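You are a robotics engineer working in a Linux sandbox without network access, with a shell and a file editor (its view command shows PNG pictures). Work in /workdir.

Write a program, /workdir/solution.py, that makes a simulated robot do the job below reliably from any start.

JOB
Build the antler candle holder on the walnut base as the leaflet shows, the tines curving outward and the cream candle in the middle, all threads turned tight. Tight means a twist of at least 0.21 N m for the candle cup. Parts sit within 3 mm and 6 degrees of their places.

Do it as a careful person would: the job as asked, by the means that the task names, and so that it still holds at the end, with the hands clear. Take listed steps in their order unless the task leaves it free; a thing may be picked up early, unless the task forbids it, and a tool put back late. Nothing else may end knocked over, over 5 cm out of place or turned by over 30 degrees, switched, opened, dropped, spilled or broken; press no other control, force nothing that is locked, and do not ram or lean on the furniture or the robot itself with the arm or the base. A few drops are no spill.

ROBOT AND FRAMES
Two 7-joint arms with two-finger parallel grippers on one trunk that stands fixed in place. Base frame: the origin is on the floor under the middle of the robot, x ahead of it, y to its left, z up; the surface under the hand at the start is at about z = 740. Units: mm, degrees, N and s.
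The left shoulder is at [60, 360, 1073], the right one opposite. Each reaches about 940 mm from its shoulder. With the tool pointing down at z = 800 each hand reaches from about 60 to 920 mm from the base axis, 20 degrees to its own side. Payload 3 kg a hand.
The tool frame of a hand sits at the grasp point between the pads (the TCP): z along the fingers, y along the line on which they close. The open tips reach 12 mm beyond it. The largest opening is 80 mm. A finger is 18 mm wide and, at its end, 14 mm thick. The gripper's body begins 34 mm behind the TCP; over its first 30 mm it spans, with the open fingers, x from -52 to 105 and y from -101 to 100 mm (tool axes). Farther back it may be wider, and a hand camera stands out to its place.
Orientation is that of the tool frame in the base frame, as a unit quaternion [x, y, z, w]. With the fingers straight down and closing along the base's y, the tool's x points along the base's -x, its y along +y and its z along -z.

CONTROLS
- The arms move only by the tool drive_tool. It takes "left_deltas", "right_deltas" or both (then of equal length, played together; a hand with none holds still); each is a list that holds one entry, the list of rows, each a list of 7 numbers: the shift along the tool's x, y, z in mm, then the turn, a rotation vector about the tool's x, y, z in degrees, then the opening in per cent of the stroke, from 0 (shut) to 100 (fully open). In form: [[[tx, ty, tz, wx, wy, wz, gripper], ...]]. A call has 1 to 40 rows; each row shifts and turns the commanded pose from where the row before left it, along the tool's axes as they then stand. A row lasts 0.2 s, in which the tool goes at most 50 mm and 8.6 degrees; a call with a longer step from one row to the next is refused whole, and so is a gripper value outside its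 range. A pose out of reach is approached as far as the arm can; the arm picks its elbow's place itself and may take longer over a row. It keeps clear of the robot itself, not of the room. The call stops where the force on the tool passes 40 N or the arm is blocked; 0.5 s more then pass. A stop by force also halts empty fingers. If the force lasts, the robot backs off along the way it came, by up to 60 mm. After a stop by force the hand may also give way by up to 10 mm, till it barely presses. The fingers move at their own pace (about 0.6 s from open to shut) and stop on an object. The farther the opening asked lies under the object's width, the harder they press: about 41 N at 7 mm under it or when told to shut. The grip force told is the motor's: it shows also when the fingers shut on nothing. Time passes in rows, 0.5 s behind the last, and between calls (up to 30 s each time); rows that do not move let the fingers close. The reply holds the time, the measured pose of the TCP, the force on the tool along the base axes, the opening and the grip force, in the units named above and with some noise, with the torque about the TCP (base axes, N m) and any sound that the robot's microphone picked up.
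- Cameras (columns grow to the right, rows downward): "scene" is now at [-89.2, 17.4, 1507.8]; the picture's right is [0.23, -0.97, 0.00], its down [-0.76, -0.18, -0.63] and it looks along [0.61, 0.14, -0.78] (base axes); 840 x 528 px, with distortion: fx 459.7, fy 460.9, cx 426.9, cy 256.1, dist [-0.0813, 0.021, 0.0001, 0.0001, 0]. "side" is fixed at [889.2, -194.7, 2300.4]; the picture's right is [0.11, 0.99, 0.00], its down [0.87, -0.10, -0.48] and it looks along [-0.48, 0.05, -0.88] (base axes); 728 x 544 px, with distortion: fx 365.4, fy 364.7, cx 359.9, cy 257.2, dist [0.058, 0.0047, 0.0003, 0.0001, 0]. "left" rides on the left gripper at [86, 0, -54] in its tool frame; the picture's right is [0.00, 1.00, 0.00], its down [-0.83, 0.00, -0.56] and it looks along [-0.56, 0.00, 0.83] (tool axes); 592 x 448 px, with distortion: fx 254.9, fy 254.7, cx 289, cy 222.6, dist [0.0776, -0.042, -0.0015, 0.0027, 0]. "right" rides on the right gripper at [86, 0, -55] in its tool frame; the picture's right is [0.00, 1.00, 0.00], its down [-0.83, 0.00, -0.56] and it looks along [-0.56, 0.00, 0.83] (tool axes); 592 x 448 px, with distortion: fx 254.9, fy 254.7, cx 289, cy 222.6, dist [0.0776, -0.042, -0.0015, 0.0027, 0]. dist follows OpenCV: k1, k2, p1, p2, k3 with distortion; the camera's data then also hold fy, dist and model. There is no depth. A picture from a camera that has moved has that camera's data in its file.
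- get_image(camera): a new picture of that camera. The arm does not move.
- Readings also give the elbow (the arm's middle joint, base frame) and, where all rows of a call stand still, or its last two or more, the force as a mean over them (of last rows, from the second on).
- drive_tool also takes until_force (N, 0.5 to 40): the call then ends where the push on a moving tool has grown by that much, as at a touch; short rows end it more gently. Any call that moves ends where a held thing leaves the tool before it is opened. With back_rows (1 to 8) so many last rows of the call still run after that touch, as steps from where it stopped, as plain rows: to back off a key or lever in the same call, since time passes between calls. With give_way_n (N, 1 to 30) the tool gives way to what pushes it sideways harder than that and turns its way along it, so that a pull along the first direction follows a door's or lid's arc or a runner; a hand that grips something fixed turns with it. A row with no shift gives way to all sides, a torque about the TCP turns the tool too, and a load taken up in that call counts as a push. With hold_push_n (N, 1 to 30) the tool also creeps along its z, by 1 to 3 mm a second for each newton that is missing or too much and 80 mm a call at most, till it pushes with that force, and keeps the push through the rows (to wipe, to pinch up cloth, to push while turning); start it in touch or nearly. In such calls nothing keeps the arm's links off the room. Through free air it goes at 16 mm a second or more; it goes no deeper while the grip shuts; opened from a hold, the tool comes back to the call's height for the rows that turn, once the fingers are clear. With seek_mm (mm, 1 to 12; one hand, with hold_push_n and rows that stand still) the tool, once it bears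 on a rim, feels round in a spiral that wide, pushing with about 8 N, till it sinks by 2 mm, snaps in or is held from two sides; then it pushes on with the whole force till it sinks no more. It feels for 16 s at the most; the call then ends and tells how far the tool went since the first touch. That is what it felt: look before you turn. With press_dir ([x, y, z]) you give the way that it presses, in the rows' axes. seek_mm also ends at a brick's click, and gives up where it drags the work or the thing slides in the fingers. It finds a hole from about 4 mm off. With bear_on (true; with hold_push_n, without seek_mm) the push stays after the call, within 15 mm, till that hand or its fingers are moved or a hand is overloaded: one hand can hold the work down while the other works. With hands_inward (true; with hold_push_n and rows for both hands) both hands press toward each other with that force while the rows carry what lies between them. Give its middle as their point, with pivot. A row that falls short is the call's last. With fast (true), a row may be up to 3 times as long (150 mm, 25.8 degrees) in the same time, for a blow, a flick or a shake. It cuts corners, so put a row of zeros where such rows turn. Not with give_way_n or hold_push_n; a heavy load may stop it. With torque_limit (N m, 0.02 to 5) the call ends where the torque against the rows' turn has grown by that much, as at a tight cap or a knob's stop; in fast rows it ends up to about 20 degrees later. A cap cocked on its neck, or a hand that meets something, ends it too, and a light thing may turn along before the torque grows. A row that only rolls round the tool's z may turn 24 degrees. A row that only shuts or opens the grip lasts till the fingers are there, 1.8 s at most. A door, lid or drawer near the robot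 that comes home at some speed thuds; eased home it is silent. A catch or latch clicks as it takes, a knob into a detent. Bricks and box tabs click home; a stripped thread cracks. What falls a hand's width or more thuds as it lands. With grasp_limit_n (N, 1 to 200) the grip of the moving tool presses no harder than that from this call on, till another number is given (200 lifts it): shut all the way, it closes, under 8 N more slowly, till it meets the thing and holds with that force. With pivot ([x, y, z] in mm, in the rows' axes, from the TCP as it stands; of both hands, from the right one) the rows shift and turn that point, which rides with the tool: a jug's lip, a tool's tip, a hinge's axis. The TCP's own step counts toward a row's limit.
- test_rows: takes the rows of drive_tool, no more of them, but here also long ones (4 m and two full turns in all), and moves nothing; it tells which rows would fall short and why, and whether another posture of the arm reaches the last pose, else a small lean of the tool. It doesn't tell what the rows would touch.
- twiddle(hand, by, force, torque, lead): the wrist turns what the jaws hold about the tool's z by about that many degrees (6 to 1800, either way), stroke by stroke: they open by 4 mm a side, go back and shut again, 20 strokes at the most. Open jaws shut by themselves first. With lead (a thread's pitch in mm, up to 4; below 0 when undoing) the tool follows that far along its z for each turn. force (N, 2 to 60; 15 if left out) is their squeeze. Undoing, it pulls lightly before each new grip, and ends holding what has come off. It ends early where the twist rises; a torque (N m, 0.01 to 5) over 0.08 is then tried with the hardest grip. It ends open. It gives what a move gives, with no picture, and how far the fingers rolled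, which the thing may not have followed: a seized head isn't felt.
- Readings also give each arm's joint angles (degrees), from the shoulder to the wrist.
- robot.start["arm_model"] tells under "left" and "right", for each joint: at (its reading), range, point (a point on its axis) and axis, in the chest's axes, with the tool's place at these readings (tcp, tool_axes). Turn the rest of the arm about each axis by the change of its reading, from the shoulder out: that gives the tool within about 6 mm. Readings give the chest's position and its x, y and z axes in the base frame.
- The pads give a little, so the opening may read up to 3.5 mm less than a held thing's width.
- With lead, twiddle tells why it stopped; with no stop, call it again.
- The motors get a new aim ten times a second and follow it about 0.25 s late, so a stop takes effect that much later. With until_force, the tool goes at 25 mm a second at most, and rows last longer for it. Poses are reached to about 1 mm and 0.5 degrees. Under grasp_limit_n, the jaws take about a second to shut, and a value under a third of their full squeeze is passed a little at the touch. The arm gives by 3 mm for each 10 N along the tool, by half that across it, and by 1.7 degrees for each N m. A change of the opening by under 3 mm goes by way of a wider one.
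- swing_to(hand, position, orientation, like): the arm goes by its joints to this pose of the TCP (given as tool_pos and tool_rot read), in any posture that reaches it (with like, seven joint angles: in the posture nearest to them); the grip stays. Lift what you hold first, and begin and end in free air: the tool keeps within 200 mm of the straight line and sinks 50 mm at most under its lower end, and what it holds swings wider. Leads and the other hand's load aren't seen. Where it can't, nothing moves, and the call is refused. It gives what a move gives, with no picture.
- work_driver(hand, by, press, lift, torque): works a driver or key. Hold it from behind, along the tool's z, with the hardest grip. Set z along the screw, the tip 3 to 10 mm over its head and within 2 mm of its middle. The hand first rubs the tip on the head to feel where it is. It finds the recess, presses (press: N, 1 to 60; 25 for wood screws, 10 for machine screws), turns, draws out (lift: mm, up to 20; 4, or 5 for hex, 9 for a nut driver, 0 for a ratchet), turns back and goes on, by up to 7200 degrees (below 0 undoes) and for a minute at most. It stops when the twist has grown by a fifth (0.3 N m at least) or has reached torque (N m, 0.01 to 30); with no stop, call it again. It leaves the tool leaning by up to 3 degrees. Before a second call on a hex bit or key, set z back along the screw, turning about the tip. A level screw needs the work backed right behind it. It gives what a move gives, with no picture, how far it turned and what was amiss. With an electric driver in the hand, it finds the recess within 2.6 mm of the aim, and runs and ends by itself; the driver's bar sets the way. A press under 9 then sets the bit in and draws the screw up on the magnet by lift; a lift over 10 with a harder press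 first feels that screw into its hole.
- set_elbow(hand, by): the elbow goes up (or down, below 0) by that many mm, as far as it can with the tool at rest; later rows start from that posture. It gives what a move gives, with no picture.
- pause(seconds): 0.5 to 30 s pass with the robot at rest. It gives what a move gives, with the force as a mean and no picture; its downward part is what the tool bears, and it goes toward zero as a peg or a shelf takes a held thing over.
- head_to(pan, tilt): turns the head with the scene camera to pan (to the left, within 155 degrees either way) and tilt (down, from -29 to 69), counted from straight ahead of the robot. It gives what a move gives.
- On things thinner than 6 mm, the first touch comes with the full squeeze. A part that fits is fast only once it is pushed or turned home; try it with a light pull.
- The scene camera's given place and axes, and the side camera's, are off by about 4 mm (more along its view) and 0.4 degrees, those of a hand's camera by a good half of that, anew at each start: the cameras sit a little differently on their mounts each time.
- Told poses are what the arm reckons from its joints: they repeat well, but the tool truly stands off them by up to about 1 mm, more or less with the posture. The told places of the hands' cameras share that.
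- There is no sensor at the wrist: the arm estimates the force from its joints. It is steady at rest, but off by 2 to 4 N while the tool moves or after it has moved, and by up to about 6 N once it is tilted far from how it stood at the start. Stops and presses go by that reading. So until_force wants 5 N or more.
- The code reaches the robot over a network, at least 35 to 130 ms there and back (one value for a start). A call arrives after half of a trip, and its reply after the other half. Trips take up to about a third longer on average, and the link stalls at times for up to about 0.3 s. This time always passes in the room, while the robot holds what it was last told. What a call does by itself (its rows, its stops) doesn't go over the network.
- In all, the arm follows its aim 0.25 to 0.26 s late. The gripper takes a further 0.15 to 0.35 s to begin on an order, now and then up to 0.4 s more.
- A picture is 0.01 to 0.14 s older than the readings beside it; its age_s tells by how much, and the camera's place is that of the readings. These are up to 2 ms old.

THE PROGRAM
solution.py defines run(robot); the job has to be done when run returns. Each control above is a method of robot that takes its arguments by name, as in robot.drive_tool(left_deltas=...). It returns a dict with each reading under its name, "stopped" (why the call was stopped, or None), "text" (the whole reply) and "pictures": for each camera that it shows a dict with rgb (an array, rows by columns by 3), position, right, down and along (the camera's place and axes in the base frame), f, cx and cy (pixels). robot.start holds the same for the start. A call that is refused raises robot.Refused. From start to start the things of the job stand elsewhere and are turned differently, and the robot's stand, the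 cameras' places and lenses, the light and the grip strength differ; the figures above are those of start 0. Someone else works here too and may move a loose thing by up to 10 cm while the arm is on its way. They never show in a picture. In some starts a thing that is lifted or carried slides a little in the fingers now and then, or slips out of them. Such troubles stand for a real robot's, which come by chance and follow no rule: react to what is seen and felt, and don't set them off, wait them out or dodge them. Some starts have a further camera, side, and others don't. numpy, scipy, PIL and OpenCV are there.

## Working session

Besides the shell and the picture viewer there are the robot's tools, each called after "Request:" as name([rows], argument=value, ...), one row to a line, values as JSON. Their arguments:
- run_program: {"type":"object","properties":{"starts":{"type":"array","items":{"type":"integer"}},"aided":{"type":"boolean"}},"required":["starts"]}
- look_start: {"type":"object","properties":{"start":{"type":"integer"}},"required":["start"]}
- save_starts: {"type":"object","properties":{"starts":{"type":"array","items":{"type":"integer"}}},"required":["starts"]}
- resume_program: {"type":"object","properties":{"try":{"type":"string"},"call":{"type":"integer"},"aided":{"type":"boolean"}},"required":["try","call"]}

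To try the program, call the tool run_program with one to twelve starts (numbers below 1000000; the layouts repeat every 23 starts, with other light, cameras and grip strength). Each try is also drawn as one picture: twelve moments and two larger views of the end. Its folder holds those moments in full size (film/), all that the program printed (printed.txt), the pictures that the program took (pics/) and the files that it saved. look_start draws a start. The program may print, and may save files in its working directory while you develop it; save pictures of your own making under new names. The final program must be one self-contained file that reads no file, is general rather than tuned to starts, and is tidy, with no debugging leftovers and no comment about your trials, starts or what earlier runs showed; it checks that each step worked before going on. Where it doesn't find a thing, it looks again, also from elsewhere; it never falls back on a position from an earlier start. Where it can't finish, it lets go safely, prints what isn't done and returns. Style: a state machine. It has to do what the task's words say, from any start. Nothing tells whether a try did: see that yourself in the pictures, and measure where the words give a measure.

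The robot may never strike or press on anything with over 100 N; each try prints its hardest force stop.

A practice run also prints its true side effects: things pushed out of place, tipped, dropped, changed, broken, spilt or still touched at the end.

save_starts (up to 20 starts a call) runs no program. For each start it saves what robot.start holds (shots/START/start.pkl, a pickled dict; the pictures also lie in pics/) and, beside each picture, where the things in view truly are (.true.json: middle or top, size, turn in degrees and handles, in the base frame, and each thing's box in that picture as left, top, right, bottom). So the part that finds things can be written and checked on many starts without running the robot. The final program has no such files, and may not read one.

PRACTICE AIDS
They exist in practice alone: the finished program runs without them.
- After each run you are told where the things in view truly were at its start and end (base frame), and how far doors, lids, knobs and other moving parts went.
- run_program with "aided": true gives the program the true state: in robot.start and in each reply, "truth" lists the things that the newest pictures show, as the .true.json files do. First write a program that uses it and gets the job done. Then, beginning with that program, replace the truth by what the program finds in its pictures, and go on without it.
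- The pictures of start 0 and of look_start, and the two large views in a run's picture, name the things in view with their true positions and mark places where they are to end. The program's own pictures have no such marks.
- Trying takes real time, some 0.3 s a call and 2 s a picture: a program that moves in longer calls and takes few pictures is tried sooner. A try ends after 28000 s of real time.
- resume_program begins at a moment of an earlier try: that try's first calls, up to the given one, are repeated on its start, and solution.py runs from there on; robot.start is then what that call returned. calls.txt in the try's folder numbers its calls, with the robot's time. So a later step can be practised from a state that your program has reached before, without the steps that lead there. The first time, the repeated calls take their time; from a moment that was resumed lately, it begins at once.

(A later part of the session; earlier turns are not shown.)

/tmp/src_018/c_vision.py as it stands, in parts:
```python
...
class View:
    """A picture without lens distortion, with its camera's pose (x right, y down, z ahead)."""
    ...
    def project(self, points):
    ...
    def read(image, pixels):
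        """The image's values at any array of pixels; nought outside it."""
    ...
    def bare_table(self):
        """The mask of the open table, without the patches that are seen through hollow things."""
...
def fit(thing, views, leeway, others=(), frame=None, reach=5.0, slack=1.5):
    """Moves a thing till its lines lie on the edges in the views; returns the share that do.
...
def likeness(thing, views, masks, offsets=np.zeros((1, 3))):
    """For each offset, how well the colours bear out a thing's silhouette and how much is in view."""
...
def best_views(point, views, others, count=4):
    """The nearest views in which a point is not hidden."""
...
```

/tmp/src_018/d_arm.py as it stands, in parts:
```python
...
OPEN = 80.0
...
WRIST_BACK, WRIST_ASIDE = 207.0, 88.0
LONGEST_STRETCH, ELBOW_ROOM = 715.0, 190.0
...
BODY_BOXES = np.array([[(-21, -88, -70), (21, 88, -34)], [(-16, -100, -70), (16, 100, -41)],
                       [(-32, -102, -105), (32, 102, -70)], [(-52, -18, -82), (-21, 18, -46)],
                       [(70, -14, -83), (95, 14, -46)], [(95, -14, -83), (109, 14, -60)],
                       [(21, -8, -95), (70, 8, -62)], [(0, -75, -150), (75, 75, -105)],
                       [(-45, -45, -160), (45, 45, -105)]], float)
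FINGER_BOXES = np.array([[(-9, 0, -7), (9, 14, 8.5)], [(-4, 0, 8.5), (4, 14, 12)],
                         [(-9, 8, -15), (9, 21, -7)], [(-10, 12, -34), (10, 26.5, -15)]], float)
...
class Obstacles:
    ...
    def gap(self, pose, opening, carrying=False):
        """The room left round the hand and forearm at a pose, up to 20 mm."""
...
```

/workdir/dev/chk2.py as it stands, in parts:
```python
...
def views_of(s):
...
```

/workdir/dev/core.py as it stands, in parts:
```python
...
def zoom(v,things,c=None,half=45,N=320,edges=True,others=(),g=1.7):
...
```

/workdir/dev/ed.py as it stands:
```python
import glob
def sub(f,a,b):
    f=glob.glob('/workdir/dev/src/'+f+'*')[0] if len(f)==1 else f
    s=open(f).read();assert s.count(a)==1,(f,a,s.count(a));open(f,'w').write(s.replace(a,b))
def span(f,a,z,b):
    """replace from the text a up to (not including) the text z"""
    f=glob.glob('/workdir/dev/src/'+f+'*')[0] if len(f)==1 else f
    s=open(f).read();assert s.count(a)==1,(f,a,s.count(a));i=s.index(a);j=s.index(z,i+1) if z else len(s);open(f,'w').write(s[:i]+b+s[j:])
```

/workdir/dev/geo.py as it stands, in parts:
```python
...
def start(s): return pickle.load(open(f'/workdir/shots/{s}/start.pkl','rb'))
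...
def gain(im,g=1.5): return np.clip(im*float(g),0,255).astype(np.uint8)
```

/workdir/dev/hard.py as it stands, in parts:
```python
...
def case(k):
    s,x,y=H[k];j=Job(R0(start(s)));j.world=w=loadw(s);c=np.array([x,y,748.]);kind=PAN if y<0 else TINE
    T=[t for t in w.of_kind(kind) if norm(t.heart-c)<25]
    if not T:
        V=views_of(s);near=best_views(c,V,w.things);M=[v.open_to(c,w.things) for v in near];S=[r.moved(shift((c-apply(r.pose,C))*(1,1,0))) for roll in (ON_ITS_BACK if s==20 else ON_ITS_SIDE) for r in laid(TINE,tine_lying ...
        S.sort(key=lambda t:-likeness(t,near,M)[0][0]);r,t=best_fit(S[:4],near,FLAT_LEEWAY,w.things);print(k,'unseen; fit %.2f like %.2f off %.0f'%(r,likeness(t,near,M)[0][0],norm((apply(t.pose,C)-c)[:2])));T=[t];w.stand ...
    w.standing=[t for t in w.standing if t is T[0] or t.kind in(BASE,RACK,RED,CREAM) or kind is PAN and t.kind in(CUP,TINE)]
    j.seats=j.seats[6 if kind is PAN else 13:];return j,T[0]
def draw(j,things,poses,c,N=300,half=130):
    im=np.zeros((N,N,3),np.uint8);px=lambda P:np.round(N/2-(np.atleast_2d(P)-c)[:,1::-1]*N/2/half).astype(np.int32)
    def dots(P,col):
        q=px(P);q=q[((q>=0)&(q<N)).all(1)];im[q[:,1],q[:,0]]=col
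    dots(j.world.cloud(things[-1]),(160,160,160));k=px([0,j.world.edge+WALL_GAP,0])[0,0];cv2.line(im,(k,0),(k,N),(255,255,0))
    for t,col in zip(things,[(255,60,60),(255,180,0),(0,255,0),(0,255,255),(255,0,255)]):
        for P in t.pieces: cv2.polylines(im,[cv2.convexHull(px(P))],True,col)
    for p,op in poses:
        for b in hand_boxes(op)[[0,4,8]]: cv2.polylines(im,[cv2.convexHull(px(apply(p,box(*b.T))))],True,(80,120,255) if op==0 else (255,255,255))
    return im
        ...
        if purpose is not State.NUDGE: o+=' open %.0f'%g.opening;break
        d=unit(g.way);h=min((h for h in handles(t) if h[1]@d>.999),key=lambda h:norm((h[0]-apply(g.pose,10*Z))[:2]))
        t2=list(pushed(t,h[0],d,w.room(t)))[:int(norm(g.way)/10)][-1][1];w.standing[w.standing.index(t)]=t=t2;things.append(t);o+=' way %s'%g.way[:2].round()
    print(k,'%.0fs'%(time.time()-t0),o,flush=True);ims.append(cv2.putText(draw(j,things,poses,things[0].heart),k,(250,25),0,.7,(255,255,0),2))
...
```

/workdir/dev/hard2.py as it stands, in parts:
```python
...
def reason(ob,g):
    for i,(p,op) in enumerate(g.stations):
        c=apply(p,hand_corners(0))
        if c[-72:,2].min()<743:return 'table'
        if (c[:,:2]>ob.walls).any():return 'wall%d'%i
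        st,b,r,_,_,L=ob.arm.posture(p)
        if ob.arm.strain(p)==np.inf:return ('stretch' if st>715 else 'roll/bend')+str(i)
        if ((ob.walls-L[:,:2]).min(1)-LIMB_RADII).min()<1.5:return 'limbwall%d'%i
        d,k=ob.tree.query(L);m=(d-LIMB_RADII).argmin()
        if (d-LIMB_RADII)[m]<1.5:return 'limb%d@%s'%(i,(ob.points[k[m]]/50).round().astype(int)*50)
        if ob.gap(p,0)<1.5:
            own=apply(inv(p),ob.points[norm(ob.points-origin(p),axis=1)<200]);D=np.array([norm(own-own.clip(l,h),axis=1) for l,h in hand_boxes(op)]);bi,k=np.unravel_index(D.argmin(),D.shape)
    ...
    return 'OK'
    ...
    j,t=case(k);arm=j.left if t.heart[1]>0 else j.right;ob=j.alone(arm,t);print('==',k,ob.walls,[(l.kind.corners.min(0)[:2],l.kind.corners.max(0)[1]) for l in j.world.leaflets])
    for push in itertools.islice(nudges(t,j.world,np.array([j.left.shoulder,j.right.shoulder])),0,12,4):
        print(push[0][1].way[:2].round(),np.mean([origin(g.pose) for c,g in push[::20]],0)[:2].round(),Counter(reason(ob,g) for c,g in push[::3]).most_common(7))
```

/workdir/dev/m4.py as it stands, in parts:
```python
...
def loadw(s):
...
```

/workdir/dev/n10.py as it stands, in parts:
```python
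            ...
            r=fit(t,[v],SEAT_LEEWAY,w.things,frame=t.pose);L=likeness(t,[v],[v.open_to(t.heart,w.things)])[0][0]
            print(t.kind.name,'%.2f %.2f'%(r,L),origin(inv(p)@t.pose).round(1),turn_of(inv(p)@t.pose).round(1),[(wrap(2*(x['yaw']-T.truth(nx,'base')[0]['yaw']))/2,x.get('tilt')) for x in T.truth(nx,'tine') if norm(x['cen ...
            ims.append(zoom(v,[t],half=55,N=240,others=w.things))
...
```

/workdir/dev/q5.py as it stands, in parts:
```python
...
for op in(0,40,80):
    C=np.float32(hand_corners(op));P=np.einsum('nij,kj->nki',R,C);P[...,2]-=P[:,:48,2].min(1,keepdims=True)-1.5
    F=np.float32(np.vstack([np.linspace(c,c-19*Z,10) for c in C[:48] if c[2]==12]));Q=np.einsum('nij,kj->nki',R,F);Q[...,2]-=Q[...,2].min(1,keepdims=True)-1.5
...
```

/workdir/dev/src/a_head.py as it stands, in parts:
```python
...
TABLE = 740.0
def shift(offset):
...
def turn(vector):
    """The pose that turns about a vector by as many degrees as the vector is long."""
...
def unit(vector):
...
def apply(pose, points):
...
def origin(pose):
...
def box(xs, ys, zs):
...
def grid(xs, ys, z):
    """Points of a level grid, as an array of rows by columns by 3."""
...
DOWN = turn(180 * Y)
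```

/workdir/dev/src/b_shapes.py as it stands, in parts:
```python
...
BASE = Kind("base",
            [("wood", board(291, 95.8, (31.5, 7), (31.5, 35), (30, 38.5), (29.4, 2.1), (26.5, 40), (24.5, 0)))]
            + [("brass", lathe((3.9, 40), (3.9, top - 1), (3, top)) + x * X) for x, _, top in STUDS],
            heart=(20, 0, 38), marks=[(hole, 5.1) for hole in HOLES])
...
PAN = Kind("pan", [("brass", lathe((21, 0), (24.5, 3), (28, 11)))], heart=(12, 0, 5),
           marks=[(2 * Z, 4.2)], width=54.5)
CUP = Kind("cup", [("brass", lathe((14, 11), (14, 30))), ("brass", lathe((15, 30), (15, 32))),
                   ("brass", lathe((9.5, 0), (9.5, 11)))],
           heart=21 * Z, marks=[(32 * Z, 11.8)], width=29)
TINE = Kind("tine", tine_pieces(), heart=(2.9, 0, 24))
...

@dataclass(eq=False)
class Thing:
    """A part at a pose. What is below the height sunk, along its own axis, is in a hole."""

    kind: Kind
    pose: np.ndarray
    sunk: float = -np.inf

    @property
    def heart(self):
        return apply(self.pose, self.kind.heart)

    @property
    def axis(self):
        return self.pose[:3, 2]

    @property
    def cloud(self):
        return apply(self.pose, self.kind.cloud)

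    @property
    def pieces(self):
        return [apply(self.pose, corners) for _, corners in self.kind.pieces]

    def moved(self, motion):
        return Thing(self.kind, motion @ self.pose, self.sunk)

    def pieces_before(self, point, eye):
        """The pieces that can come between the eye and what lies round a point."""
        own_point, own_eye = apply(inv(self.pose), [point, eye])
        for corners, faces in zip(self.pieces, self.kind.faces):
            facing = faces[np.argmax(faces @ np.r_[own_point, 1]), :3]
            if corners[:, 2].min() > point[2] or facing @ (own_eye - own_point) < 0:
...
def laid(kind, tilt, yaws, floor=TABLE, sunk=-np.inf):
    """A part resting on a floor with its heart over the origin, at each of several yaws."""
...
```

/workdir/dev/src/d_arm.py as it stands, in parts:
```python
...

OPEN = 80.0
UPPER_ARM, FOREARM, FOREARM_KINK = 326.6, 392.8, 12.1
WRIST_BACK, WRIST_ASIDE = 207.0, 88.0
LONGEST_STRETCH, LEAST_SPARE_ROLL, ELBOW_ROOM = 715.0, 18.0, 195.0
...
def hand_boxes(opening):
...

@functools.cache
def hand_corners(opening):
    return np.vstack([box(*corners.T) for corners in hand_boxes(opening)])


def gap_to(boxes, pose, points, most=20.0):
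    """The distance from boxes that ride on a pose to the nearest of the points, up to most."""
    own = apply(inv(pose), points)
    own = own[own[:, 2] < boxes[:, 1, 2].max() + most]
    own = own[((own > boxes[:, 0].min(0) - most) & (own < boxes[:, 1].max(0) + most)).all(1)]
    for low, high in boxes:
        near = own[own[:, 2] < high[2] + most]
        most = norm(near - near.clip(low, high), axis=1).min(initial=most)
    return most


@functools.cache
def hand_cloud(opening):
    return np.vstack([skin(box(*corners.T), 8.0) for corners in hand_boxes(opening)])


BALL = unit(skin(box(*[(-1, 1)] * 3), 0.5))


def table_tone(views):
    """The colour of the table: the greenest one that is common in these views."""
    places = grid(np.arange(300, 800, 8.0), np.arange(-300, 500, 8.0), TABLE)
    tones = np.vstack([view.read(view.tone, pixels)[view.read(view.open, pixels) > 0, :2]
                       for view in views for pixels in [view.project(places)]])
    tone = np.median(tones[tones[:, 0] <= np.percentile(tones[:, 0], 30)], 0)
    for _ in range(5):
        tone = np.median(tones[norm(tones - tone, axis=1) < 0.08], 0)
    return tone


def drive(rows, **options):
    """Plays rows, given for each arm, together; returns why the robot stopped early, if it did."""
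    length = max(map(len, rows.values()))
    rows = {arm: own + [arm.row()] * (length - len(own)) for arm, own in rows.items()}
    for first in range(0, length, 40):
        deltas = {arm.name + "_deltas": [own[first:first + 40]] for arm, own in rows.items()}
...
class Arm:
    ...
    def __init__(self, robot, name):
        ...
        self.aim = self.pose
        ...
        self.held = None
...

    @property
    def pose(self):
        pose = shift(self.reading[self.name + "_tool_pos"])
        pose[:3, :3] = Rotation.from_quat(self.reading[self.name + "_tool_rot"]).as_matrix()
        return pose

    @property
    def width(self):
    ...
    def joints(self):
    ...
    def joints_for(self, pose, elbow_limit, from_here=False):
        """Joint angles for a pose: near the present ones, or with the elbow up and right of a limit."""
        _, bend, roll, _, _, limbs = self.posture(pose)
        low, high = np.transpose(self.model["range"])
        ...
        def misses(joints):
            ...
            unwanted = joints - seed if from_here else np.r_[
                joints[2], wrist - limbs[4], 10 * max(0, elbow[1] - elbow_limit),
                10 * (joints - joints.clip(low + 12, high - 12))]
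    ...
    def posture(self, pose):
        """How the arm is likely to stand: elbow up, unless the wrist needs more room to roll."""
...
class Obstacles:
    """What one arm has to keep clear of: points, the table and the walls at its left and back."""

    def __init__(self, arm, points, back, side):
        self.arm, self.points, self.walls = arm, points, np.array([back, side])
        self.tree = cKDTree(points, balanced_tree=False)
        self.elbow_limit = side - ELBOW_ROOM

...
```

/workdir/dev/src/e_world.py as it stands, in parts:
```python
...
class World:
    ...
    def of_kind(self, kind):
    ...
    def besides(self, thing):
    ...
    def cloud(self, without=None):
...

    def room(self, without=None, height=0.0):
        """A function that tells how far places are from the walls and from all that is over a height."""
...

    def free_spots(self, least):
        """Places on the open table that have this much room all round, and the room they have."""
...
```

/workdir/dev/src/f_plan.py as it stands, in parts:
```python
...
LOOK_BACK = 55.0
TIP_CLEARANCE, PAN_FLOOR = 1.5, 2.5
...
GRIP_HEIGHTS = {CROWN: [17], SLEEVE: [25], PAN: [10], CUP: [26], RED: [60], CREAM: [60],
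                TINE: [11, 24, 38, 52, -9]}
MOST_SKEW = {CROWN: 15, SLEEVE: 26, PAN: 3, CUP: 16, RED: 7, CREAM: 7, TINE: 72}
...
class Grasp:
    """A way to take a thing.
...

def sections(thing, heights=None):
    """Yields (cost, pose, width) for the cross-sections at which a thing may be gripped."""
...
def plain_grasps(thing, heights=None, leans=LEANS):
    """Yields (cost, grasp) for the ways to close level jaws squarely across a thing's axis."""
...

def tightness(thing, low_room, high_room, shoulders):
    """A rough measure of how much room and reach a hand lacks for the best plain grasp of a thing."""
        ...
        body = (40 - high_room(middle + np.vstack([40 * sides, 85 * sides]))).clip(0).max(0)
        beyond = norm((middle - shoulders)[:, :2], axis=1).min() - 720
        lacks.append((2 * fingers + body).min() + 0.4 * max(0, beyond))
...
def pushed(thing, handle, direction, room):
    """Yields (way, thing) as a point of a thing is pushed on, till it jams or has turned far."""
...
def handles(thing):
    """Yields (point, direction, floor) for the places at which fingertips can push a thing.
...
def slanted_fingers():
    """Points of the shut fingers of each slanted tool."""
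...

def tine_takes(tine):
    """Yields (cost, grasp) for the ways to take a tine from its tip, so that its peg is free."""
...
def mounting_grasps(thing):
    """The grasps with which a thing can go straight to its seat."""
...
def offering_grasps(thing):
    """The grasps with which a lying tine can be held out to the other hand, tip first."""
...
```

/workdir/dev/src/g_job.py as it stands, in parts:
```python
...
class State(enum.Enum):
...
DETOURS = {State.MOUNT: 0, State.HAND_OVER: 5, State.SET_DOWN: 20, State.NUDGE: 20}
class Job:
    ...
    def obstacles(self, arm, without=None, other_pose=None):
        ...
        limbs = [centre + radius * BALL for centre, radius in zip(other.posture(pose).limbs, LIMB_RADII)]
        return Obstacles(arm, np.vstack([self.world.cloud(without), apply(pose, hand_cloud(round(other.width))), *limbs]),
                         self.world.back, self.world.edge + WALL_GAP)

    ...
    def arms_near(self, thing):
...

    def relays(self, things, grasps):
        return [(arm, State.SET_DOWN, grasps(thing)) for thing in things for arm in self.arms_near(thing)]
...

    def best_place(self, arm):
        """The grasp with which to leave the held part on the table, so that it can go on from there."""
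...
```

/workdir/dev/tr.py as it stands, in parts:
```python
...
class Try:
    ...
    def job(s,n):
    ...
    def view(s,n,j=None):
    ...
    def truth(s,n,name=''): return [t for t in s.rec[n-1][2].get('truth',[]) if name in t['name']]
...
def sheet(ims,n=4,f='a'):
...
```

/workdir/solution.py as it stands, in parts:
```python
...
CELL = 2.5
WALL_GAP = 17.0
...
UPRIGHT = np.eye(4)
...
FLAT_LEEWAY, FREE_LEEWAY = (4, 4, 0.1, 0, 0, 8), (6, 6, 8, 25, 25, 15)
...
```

```bash
cd /workdir; python - <<'E'
import sys;sys.path.insert(0,'dev')
from ed import *
sub('d',"_, bend, roll, _, _, limbs = self.posture(pose)","_, bend, roll, _, swivel, limbs = self.posture(pose)")
sub('d',"joints[2], wrist - limbs[4]","0 if swivel else joints[2], wrist - limbs[4]")
span('e',"    def room(self","    def free_spots(",'''    def relief(self, without=None):
        """For each cell of the table, the height of what stands on it."""
        heights = np.zeros(self.green.shape)
        points = self.cloud(without) - self.places[0, 0]
        cells = np.round(points[:, :2] / CELL).astype(int).clip(0, np.subtract(heights.shape, 1))
        np.maximum.at(heights, tuple(cells.T), points[:, 2] + 0.1)
        return ndimage.grey_closing(heights, 5)

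    def lookup(self, cells):
        """A function that reads a map of the table at any places."""
        cells = np.float32(cells)
        return lambda places: View.read(cells, (places - self.places[0, 0])[..., 1::-1] / CELL)

    def room(self, without=None, height=0.0):
        """A function that tells how far places are from the walls and from all that is over a height."""
        taken = (self.places[..., :2] > self.walls).any(2) | (self.relief(without) > height)
        distance = ndimage.distance_transform_edt
        return self.lookup(CELL * (distance(~taken) - distance(taken) + taken))

    def sieve(self, without):
        """A function that quickly tells at which of many poses some points of the hand are in the clear."""
        relief = self.lookup(self.relief(without))

        def clear(poses, points):
            kept = np.arange(len(poses))
            for point in points:
                at = poses[kept, :3] @ np.r_[point, 1]
                kept = kept[(at[:, 2] > TABLE + 1 + relief(at)) & (at[:, :2] < self.walls - 1.5).all(1)]
            return kept

        return clear

''')
sub('e','''    @property
    def base(self):''','''    @property
    def walls(self):
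        """The x of the wall at the back and the y of the one at the left."""
        return np.array([self.back, self.edge + WALL_GAP])

    @property
    def base(self):''')
sub('d','''    def __init__(self, arm, points, back, side):
        self.arm, self.points, self.walls = arm, points, np.array([back, side])
        self.tree = cKDTree(points, balanced_tree=False)
        self.elbow_limit = side - ELBOW_ROOM''','''    def __init__(self, arm, points, walls):
        self.arm, self.points, self.walls = arm, points, walls
        self.tree = cKDTree(points, balanced_tree=False)
        self.elbow_limit = walls[1] - ELBOW_ROOM''')
sub('g','''        return Obstacles(arm, np.vstack([self.world.cloud(without), apply(pose, hand_cloud(round(other.width))), *limbs]),
                         self.world.back, self.world.edge + WALL_GAP)''','''        hand = apply(pose, hand_cloud(round(other.width)))
        return Obstacles(arm, np.vstack([self.world.cloud(without), hand, *limbs]), self.world.walls)''')
sub('d','''BALL = unit(''','''def edge_points(boxes):
    """Points along the edges of boxes, the corners first."""
    pairs = [pair for corners in boxes for pair in itertools.combinations(box(*corners.T), 2)
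             if np.count_nonzero(pair[0] - pair[1]) == 1]
    return np.vstack([box(*corners.T) for corners in boxes]
                     + [np.linspace(a, b, int(norm(b - a) / 22) + 2)[1:-1] for a, b in pairs])


BODY_EDGES = edge_points(BODY_BOXES[:6])
BALL = unit(''')
span('f','@dataclass(eq=False)\nclass Nudge:','def sections(','''@dataclass(eq=False)
class Nudge:
    """A way to push a thing along a vector with a fingertip; it is planned like a grasp."""

    thing: Thing
    start: np.ndarray
    opening: float
    way: np.ndarray

    @property
    def pose(self):
        """The tool's pose before the push; start has it counted from the thing's heart."""
        return shift(self.thing.heart * (1, 1, 0)) @ self.start

    @property
    def back(self):
        return LOOK_BACK * unit(Z - 0.5 * self.start[:3, 2])

    @property
    def stations(self):
        offsets = [0 * Z, self.back, self.back / 2, self.way + self.back,
                   *np.linspace(self.way, 0 * Z, int(norm(self.way) / 15) + 1, endpoint=False)]
        return ((shift(offset) @ self.pose, self.opening) for offset in offsets)

    @property
    def flaw(self):
        """Infinite if the hand would come down on the thing."""
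        boxes = hand_boxes(self.opening) if self.opening else BODY_BOXES
        return 0.0 if gap_to(boxes, self.pose, self.thing.cloud, 1.0) > 0 else np.inf


''')
span('f','@functools.cache\ndef slanted_tools():','def tightness(','''@functools.cache
def slanted_tools():
    """Orientations of the tool of any yaw that lean and tilt sideways as well, evenly spread."""
    shares = (np.arange(40000)[:, None] * (0.819173, 0.671044, 0.549700)) % 1
    tools = np.tile(np.eye(4), (len(shares), 1, 1))
    tools[:, :3, :3] = Rotation.from_euler("ZXY", shares * (360, 76, 104) - (0, 38, 41), degrees=True).as_matrix()
    return DOWN @ tools


def cramped_grasps(thing, world):
    """Yields (cost, grasp) for grasps with the jaws askew or just the fingertips, for tight spots."""
    tools, clear = slanted_tools(), world.sieve(thing)
    shorts = np.resize([(0, 0, 0), (0, 0, 6), (4, 0, 3), (-4, 0, 3), (0, 0, 3)], (len(tools), 3))
    for cost, section, width in sections(thing):
        skews = np.degrees(np.arcsin(abs(tools[:, :3, 1] @ section[:3, 2]).clip(0, 1))) / MOST_SKEW[thing.kind]
        costs = cost + 3 + 10 * (1 + tools[:, 2, 2]) + 14 * skews ** 2
        poses = shift(origin(section) + 2 * Z) @ tools
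        poses[:, :3, 3] -= np.einsum("nij,nj->ni", tools[:, :3, :3], shorts)
        place = inv(thing.pose) @ shift(origin(section))
        for i in itertools.islice((i for i in clear(poses, BODY_EDGES) if skews[i] < 1), 1000):
            yield costs[i], Grasp(thing, place @ tools[i], width, 7, shorts[i])


''')
span('f','@functools.cache\ndef slanted_fingers():','def tine_takes(','''@functools.cache
def tiptoes(opening):
    """The slanted tools with their lowest fingertip just over the origin, and points of their fingertips."""
    tools = slanted_tools()
    if opening:
        tools = tools[abs(tools[:, 2, 1]) > 0.25]
    corners = hand_corners(opening)[:16 * len(FINGER_BOXES)]
    ends = corners[corners[:, 2] > 0]
    points = np.vstack([corners] + [ends - back * Z for back in range(2, 19, 2)]) @ tools[:, :3, :3].swapaxes(1, 2)
    lowest = points[..., 2:].min(1, keepdims=True)
    toes = np.mean(points * (1, 1, 0), 1, where=points[..., 2:] < lowest + 5.5, keepdims=True)
    toes += (lowest - TIP_CLEARANCE) * Z
    tools = tools.copy()
    tools[:, :3, 3] = -toes[:, 0]
    fits = (tools[:, 2, :3] @ BODY_EDGES.T).min(1) + tools[:, 2, 3] > 3
    return tools[fits], np.float32(points - toes)[fits]


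def pushers(thing, handle, way, floor, clear):
    """Yields (cost, nudge) for the ways to push along a vector with a fingertip behind a handle."""
    top = thing.cloud[:, 2].max() - TABLE
    if thing.kind is TINE:
        top = 0.7 * (thing.cloud[norm((thing.cloud - handle)[:, :2], axis=1) < 16, 2].max() - TABLE)
    for opening in (0, OPEN):
        tools, points = tiptoes(opening)
        leads = np.max(points @ np.float32(unit(way)), 1, where=points[..., 2] < top - floor, initial=0)
        poses = shift(handle + (TABLE + floor) * Z) @ tools
        poses[:, :3, 3] -= np.outer(np.minimum(0, leads - 17) if floor else leads + 1.5, unit(way))
        kept = clear(poses, BODY_EDGES)
        for i in kept[clear(shift(way) @ poses[kept], BODY_EDGES)][:700]:
            yield (8 * (1 + tools[i, 2, 2]) + 0.3 * leads[i] + opening / 30,
                   Nudge(thing, shift(thing.heart * (-1, -1, 0)) @ poses[i], opening, way))


def nudges(thing, world, shoulders):
    """Yields lists of (cost, nudge), one for each push that leaves a thing in a better place; the best first."""
    rooms, clear = (world.room(thing), world.room(thing, 42.0)), world.sieve(thing)
    before, pushes = tightness(thing, *rooms, shoulders), []
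    for handle, direction, floor in handles(thing):
        if rooms[0](handle - 12 * direction) > 9:
            safe = itertools.takewhile(lambda end: end[1].heart[1] < max(world.edge - 30, thing.heart[1] - 1),
                                       pushed(thing, handle, direction, rooms[0]))
            ends = sorted((tightness(end, *rooms, shoulders) + 0.1 * norm(way), norm(way)) for way, end in safe)
            pushes += [(lack, handle, (length + 3) * direction, floor)
                       for lack, length in ends[:4:3] if lack < before - 3]
    for _, *push in sorted(pushes, key=lambda push: push[0]):
        yield list(pushers(thing, *push, clear))


''')
span('g',"    def relays(","    def best_place(",'''    def relays(self, things, cramped):
        """The ways to take one of these things in order to set it down elsewhere."""
        for thing in things:
            grasps = [*plain_grasps(thing), *(cramped_grasps(thing, self.world) if cramped else ())]
            yield from ((arm, State.SET_DOWN, grasps) for arm in self.arms_near(thing))

    def ways_to(self, things):
        """Yields the ways to get one of these things on its way: the simple ones, then last resorts."""
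        ways = [(self.left, State.MOUNT, list(mounting_grasps(thing))) for thing in things]
        ways += [(self.right, State.HAND_OVER, offering_grasps(thing)) for thing in things]
        yield [*ways, *self.relays(things, cramped=False)], DETOURS[State.SET_DOWN] + 14
        yield [*ways, *self.relays(things, cramped=True)], np.inf
        for thing in things:
            for push in nudges(thing, self.world, np.array([self.left.shoulder, self.right.shoulder])):
                yield [(arm, State.NUDGE, push) for arm in self.arms_near(thing)], np.inf
        for thing in things:
            neighbours = [other for other in self.world.standing if other.kind in GRIP_HEIGHTS
                          and other not in things and norm(other.heart - thing.heart) < 230]
            for other in sorted(neighbours, key=lambda other: norm(other.heart - thing.heart) - 2 * other.heart[2]):
                yield self.relays([other], cramped=True), np.inf

''')
sub('dev/hard.py',"h=min((h for h in handles(t) if h[1]@d>.999),key=lambda h:norm((h[0]-apply(g.pose,10*Z))[:2]))","P=apply(g.pose,hand_corners(g.opening)[:48]);toe=P[P[:,2]<P[:,2].min()+5.5].mean(0);h=min((h for h in handles(t) if h[1]@d>.999),key=lambda h:norm((h[0]-toe)[:2]))")
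sub('dev/hard.py',"o+=' way %s'%g.way[:2].round()","o+=' op %.0f way %s'%(g.opening,g.way[:2].round())")
sub('dev/hard.py',"[[0,4,8]]","[[0,3,7,9,10]]")
sub('dev/hard.py',"(80,120,255) if op==0","(80,120,255) if op in(0,80)")
sub('dev/hard.py',"j.world=w=loadw(s);","j.world=w=loadw(s);w.edge=543.3+50*round((w.edge-543)/50);")
sub('dev/hard2.py',"hand_corners(0)","hand_corners(op)");sub('dev/hard2.py',"ob.gap(p,0)","ob.gap(p,op)");sub('dev/hard2.py',"bi<8","bi<6")
E
(timeout 550 python dev/hard.py a 8 11 12 14 20 21 > /tmp/ha.txt 2>&1 &); timeout 550 python dev/hard.py b 9 15a 15b 18 19 4 2>&1; sleep 20; cat /tmp/ha.txt
```

```text
9 unseen; fit 0.75 like 0.81 off 3
9 2s  | #1 l SET_DOWN cost 34 lean 3 open 47
15a 3s  | #1 l SET_DOWN cost 47 lean 6 open 60
15b unseen; fit 0.74 like 0.91 off 1
15b 2s  | #1 l SET_DOWN cost 40 lean 22 open 59
18 3s  | #1 l SET_DOWN cost 43 lean 13 open 70
19 16s  | #2 l NUDGE cost 34 lean 18 op 0 way [ 20. -12.] | #1 l SET_DOWN cost 47 lean 7 open 24
4 24s  NONE(20)
8 10s  | #15 l NUDGE cost 49 lean 38 op 80 way [-22. -37.] | #1 l SET_DOWN cost 31 lean 9 open 34
11 4s  | #4 l NUDGE cost 37 lean 36 op 80 way [ 11. -42.] | #0 l SET_DOWN cost 30 lean 0 open 29
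12 6s  | #23 l NUDGE cost 48 lean 44 op 80 way [-30. -30.] | #1 l SET_DOWN cost 37 lean 4 open 37
14 unseen; fit 0.69 like 0.69 off 2
14 1s  | #1 l SET_DOWN cost 45 lean 17 open 62
20 unseen; fit 0.48 like 0.57 off 2
20 10s  | #6 l NUDGE cost 38 lean 36 op 0 way [ -0. -43.] | #1 l SET_DOWN cost 35 lean 25 open 29
21 10s  NONE(21)
```

```bash
cd /workdir; python -c "
import cv2,numpy as np
a=cv2.imread('v/a.png')[:,:1800];b=cv2.imread('v/b.png')[:,:1800];cv2.imwrite('v/a.png',np.vstack([a,b]))"; python dev/hard2.py 4 21
```

```text
== 4 [1085.   559.8] [(array([ 872.5, -624. ]), np.float64(-298.5)), (array([862.5, -84. ]), np.float64(339.0))]
[-72. -41.] [922. 418.] [('stretch0', 311), ('wall0', 150), ('roll/bend0', 6)]
[-55.  32.] [936. 389.] [('stretch0', 461), ('wall0', 3), ('roll/bend0', 3)]
[-52.  52.] [924. 371.] [('stretch0', 320), ('roll/bend0', 2)]
== 21 [1035.   659.8] [(array([ 825., -624.]), np.float64(-196.0)), (array([820.,  71.]), np.float64(499.0))]
[-83.   0.] [908. 561.] [('wall0', 22)]
[-80. -21.] [952. 568.] [('wall0', 14)]Traceback (most recent call last):
  File "/workdir/dev/hard2.py", line 20, in <module>
    print(push[0][1].way[:2].round(),np.mean([origin(g.pose) for c,g in push[::20]],0)[:2].round(),Counter(reason(ob,g) for c,g in push[::3]).most_common(7))
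          ~~~~^^^
IndexError: list index out of range
```

View /workdir/v/a.png

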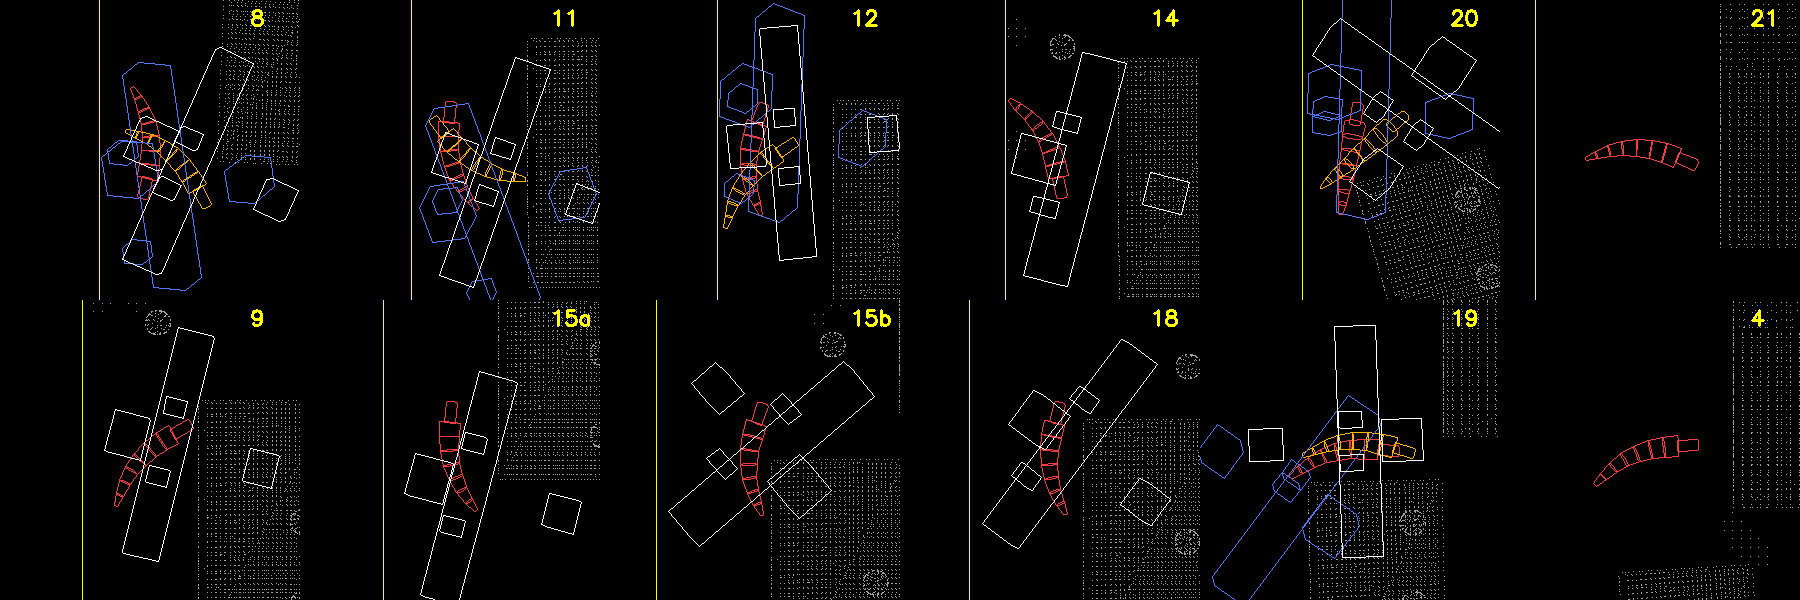

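```bash
cd /workdir; python - <<'E'
import sys;sys.path.insert(0,'dev')
from ed import *
sub('d',"OPEN = 80.0\n","OPEN = 80.0\nSHOULDERS = np.array([(60, 360, 1073), (60, -360, 1073.0)])\n")
span('e',"    def sieve(","    def free_spots(",'''    def sieve(self, without):
        """A function that tells roughly which of many poses are in reach and leave room for the hand's body."""
        relief = self.lookup(self.relief(without))

        def clear(poses):
            axes = poses[:, :3, 2]
            knuckles = poses[:, :3, 3] - WRIST_BACK * axes - SHOULDERS[:, None]
            stretches = np.hypot((knuckles * axes).sum(2), norm(np.cross(knuckles, axes), axis=2) - WRIST_ASIDE)
            kept = np.flatnonzero(stretches.min(0) < LONGEST_STRETCH)
            for point in BODY_EDGES:
                at = poses[kept, :3] @ np.r_[point, 1]
                kept = kept[(at[:, 2] > TABLE + 1 + relief(at)) & (at[:, :2] < self.walls - 1.5).all(1)]
            return kept

        return clear

''')
sub('d',"edge_points(BODY_BOXES[:6])","edge_points(BODY_BOXES)")
sub('d',"/ 22) + 2)","/ 30) + 2)")
sub('f',"clear(poses, BODY_EDGES) if","clear(poses) if")
sub('f',"kept = clear(poses, BODY_EDGES)","kept = clear(poses)")
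sub('f',"poses[kept], BODY_EDGES)","poses[kept])")
sub('f',"def tightness(thing, low_room, high_room, shoulders)","def tightness(thing, low_room, high_room)")
sub('f',"middle - shoulders","middle - SHOULDERS")
sub('f',"def nudges(thing, world, shoulders)","def nudges(thing, world)")
sub('f',"tightness(thing, *rooms, shoulders)","tightness(thing, *rooms)")
sub('f',"tightness(end, *rooms, shoulders)","tightness(end, *rooms)")
sub('g',"nudges(thing, self.world, np.array([self.left.shoulder, self.right.shoulder]))","nudges(thing, self.world)")
sub('dev/hard2.py',"nudges(t,j.world,np.array([j.left.shoulder,j.right.shoulder])),0,12,4):\n","nudges(t,j.world),0,20,3):\n        if not push: print('none');continue\n")
E
cat > dev/q6.py <<'E'
from hard import *
ims=[]
for s in(1,6):
    w=loadw(s);c=np.array([760,w.edge-800,740.]);a=np.arange(150,-150,-1.);G=grid(c[0]+a,c[1]+a,740.)
    w.standing=[];h=w.lookup(w.relief())(G);ims.append(np.uint8(np.dstack([h.clip(0,255)]*3)));cv2.circle(ims[-1],(150+32,150+36),29,(255,0,0))
    for v in sorted(views_of(s),key=lambda v:norm(origin(v.pose)-c))[:4]: ims.append(gain(v.read(v.rgb*(1-.4*v.bare_table[...,None]),v.project(G)),1.5))
sheet(ims,5)
E
python dev/q6.py; (python dev/hard.py b 1 6 > /tmp/ha.txt &) ;python dev/hard.py b 4 21;python dev/hard2.py 4 21; cat /tmp/ha.txt
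```

```text
4 2s  | #1 l SET_DOWN cost 53 lean 27 open 51
21 10s  NONE(21)
== 4 [1085.   559.8] [(array([ 872.5, -624. ]), np.float64(-298.5)), (array([862.5, -84. ]), np.float64(339.0))]
[-72. -41.] [912. 386.] [('roll/bend0', 25), ('finger0@[900 350 800]', 1)]
[-51.  14.] [928. 376.] [('roll/bend0', 14), ('stretch0', 1)]
[-52. -52.] [924. 398.] [('roll/bend0', 27), ('stretch0', 2), ('body0@[950 350 850]', 1), ('limbwall1', 1)]
[-43.   0.] [924. 375.] [('roll/bend0', 30)]
[-30.  30.] [916. 343.] [('roll/bend0', 7)]
[-61.  16.] [918. 364.] [('roll/bend0', 6), ('stretch0', 2)]
== 21 [1035.   659.8] [(array([ 825., -624.]), np.float64(-196.0)), (array([820.,  71.]), np.float64(499.0))]
none
none
none
none
none
none
none
1 6s  | #5 r NUDGE cost 39 lean 30 op 0 way [-119.   32.] | #0 r SET_DOWN cost 23 lean 15 open 72
6 5s  | #3 r NUDGE cost 37 lean 19 op 0 way [-90.  24.] | #0 r SET_DOWN cost 24 lean 15 open 72
```

View /workdir/v/a.png

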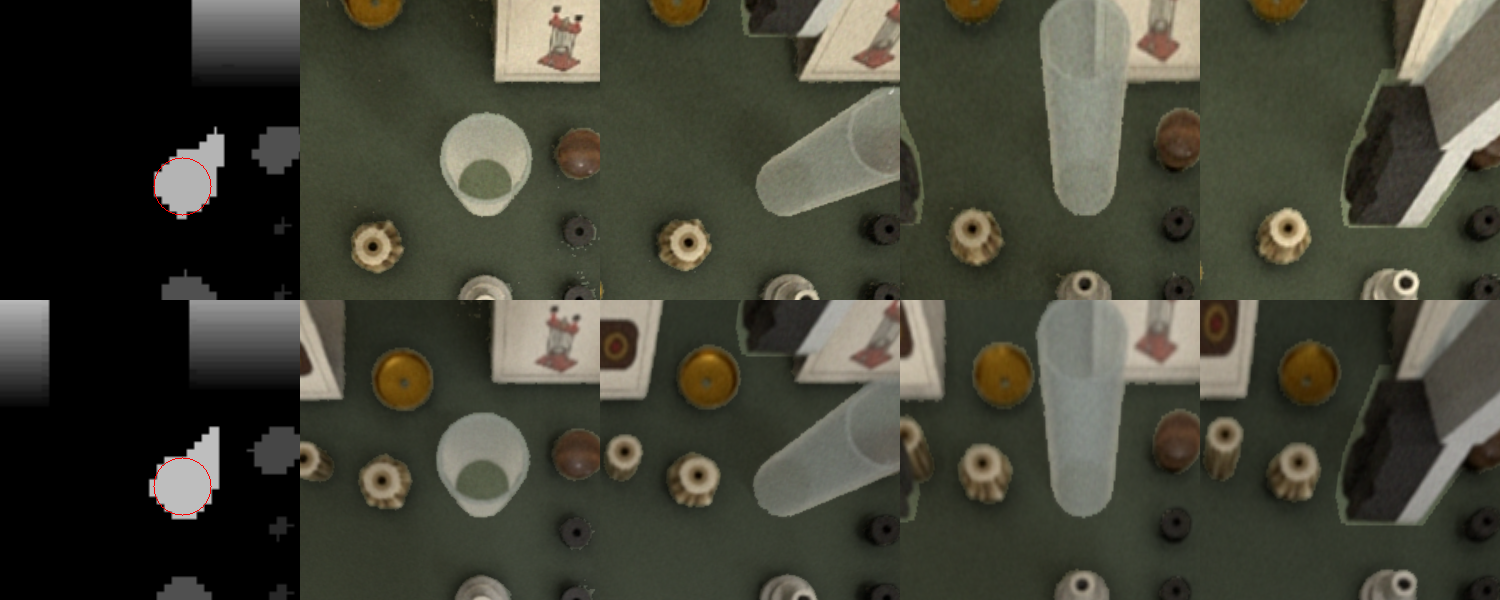

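```bash
cd /workdir; cat runs/018_start30/printed.txt | head -20; grep -n "==\|chose\|!!" runs/018_start30/log.txt | tail -50 | cut -c1-150
```

```text
call 41 MOUNT: the sleeve slipped out of the fingers
Not done: pan, cup, cup, cup, tine, tine, tine, tine, red candle, red candle, cream candle
real 1485
349:== choose left 11 pan call 236 real 944
350:    chose pan [455.2   2.3 746. ] left DRAG lean 3 open 0
351:== drag left 11 pan call 236 real 947
364:== choose left 11 pan call 247 real 975
365:    chose pan [459.9  -2.7 746. ] left DRAG lean 1 open 0
366:== drag left 11 pan call 247 real 977
380:== choose left 11 pan call 259 real 1001
381:    chose pan [463.5  -0.2 746. ] left DRAG lean 4 open 0
382:== drag left 11 pan call 259 real 1005
394:== choose left 11 pan call 269 real 1028
395:    chose pan [463.9   1.4 746. ] left DRAG lean 0 open 0
396:== drag left 11 pan call 269 real 1030
408:== choose left 11 pan call 279 real 1057
409:    chose pan [454.4  -0.1 746. ] left DRAG lean 5 open 0
410:== drag left 11 pan call 279 real 1060
423:== choose left 11 pan call 290 real 1085
424:    chose pan [462.2  -3.4 746. ] left DRAG lean 5 open 0
425:== drag left 11 pan call 290 real 1088
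437:== choose left 11 pan call 300 real 1110
438:    chose pan [455.9  -4.9 746. ] left DRAG lean 6 open 0
439:== drag left 11 pan call 300 real 1117
452:== choose left 11 pan call 311 real 1148
453:    chose pan [463.3  -3.5 746. ] left DRAG lean 4 open 0
454:== drag left 11 pan call 311 real 1150
467:== choose left 11 pan call 322 real 1176
468:    chose pan [454.7   1.4 746. ] left DRAG lean 16 open 0
469:== drag left 11 pan call 322 real 1182
481:== choose left 11 pan call 332 real 1208
482:    chose pan [455.9  -3.3 746. ] right DRAG lean 16 open 0
483:== drag left 11 pan call 332 real 1216
496:== choose left 11 pan call 343 real 1247
497:    chose pan [464.1   2.5 746. ] right DRAG lean 12 open 0
498:== drag left 11 pan call 343 real 1252
510:== choose left 11 pan call 353 real 1275
511:    chose pan [462.8   3.5 746. ] right DRAG lean 16 open 0
512:== drag left 11 pan call 353 real 1283
524:== choose left 11 pan call 363 real 1312
525:    chose pan [460.9   3.3 746. ] left DRAG lean 17 open 0
526:== drag left 11 pan call 363 real 1322
539:== choose left 11 pan call 374 real 1351
540:    chose pan [458.9  -5.9 746. ] right DRAG lean 18 open 0
541:== drag left 11 pan call 374 real 1362
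554:== choose left 11 pan call 385 real 1398
555:    chose pan [463.4  -1.8 746. ] right DRAG lean 17 open 0
556:== drag left 11 pan call 385 real 1408
568:== choose left 11 pan call 395 real 1439
569:    chose pan [455.8   4.7 746. ] left DRAG lean 17 open 0
570:== drag left 11 pan call 395 real 1448
584:== choose left 11 pan call 407 real 1481
585:== finish left 11 pan call 407 real 1481
```

```bash
cd /workdir; cat > dev/q7.py <<'E'
from tr import *
T=Try('018_start30');ims=[]
for n in(236,247,259,269):
    j=T.job(n);k=max(p for p in T.pics if p<=n);v=T.view(k,j);t=[t for t in j.world.of_kind(PAN)][0]
    for tilt in(UPRIGHT,turn(180*X)):
        p=laid(PAN,tilt,[0])[0];p=p.moved(shift(origin(t.pose-p.pose)*(1,1,0)));e=fit(p,[v],FLAT_LEEWAY);l=likeness(p,[v],[v.open])[0][0]
        ims.append(cv2.putText(zoom(v,[p],origin(p.pose),40,g=1.3),'%.2f %.2f'%(e,l),(5,20),0,.6,(255,255,0),2))
sheet(ims,4)
E
python dev/q7.py
```

```text
(no output)
```

View /workdir/v/a.png

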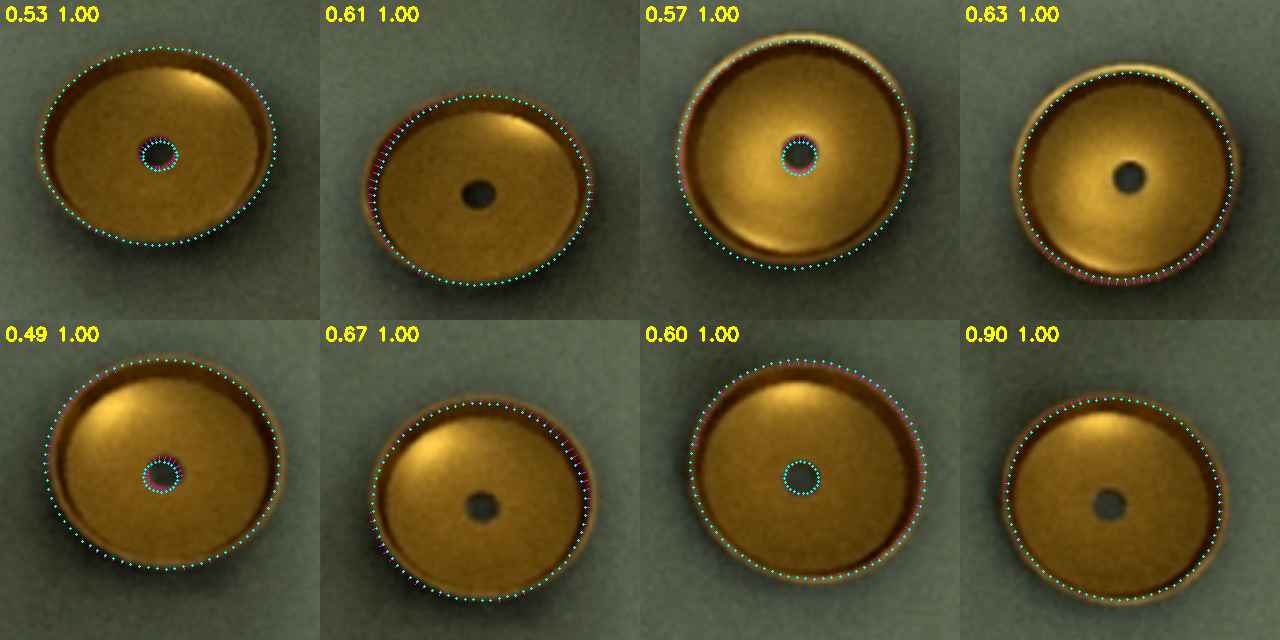

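```bash
cd /workdir; cat > dev/q8.py <<'E'
from tr import *
from m4 import loadw,views_of
T=Try('018_start30');C=[]
for n in(236,247,259,269,279,290):
    j=T.job(n);k=max(p for p in T.pics if p<=n);C.append((T.view(k,j),j.world.of_kind(PAN)[0],T.truth(k,'pan')))
S=[(s,loadw(s),views_of(s)) for s in(0,1,2,3,5,9,12,17)]
for clip in(-9,-1.4,-1.1,-.9,-.7):
    o=[]
    for v,t,tr in C:
        v.tone[...,1]=v.tone[...,1].clip(clip)
        for tilt in(turn(180*X),UPRIGHT):
            p=laid(PAN,tilt,[0])[0];p=p.moved(shift(origin(t.pose-p.pose)*(1,1,0)));o.append(fit(p,[v],FLAT_LEEWAY))
        o.append(min(norm(origin(p.pose)[:2]-x['centre'][:2]) for x in tr))
    print(clip,np.reshape(o,(-1,3)).T.ravel());R={}
    for s,w,V in S:
        for v in V:v.tone[...,1]=v.tone[...,1].clip(clip)
        for t in w.of_kind(PAN)+w.of_kind(CUP)+w.of_kind(BASE):
            O=w.besides(t);near=best_views(t.heart,V,O);u=t.moved(np.eye(4));R.setdefault(t.kind.name,[]).append(fit(u,near,FLAT_LEEWAY,O))
            if t.kind is not BASE:
                p=laid(t.kind,turn(180*X),[0])[0];p=p.moved(shift(origin(t.pose-p.pose)*(1,1,0)));R.setdefault(t.kind.name+' flip-up',[]).append(fit(p,near,FLAT_LEEWAY,O)-R[t.kind.name][-1])
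    print('    ',*['%s %s'%(k,np.percentile(r,[0,50,100])) for k,r in R.items()])
E
python dev/q8.py
```

```text
-9 [0.61 0.63 0.67 0.9  0.73 0.73 0.53 0.57 0.49 0.6  0.57 0.53 0.44 0.7  1.23 0.56 0.28 1.63]
     pan [0.71 0.8  0.86] pan flip-up [0.05 0.15 0.23] cup [0.65 0.73 0.82] cup flip-up [-0.26 -0.16 -0.07] base [0.92 0.93 0.95]
-1.4 [0.62 0.61 0.63 0.86 0.73 0.73 0.53 0.62 0.49 0.63 0.53 0.53 0.48 0.67 1.2  0.53 0.31 1.6 ]
     pan [0.72 0.82 0.88] pan flip-up [0.02 0.14 0.24] cup [0.66 0.73 0.82] cup flip-up [-0.27 -0.17 -0.07] base [0.92 0.93 0.95]
-1.1 [0.52 0.55 0.56 0.82 0.68 0.73 0.53 0.57 0.49 0.65 0.53 0.57 0.57 0.59 1.08 0.27 0.42 1.43]
     pan [0.75 0.87 0.94] pan flip-up [-0.03  0.09  0.24] cup [0.68 0.76 0.84] cup flip-up [-0.3  -0.16 -0.06] base [0.92 0.93 0.96]
-0.9 [0.44 0.52 0.53 0.71 0.67 0.68 0.57 0.53 0.45 0.9  0.57 0.53 0.62 0.55 0.99 0.27 0.55 1.14]
     pan [0.81 0.89 0.96] pan flip-up [-0.04  0.06  0.19] cup [0.69 0.78 0.89] cup flip-up [-0.31 -0.19 -0.05] base [0.92 0.94 0.96]
-0.7 [0.37 0.51 0.51 0.56 0.59 0.65 0.57 0.53 0.49 0.93 0.57 0.49 0.61 0.54 0.96 0.53 0.63 1.01]
     pan [0.8  0.9  0.95] pan flip-up [-0.08  0.05  0.13] cup [0.69 0.79 0.91] cup flip-up [-0.31 -0.21 -0.04] base [0.92 0.94 0.97]
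```

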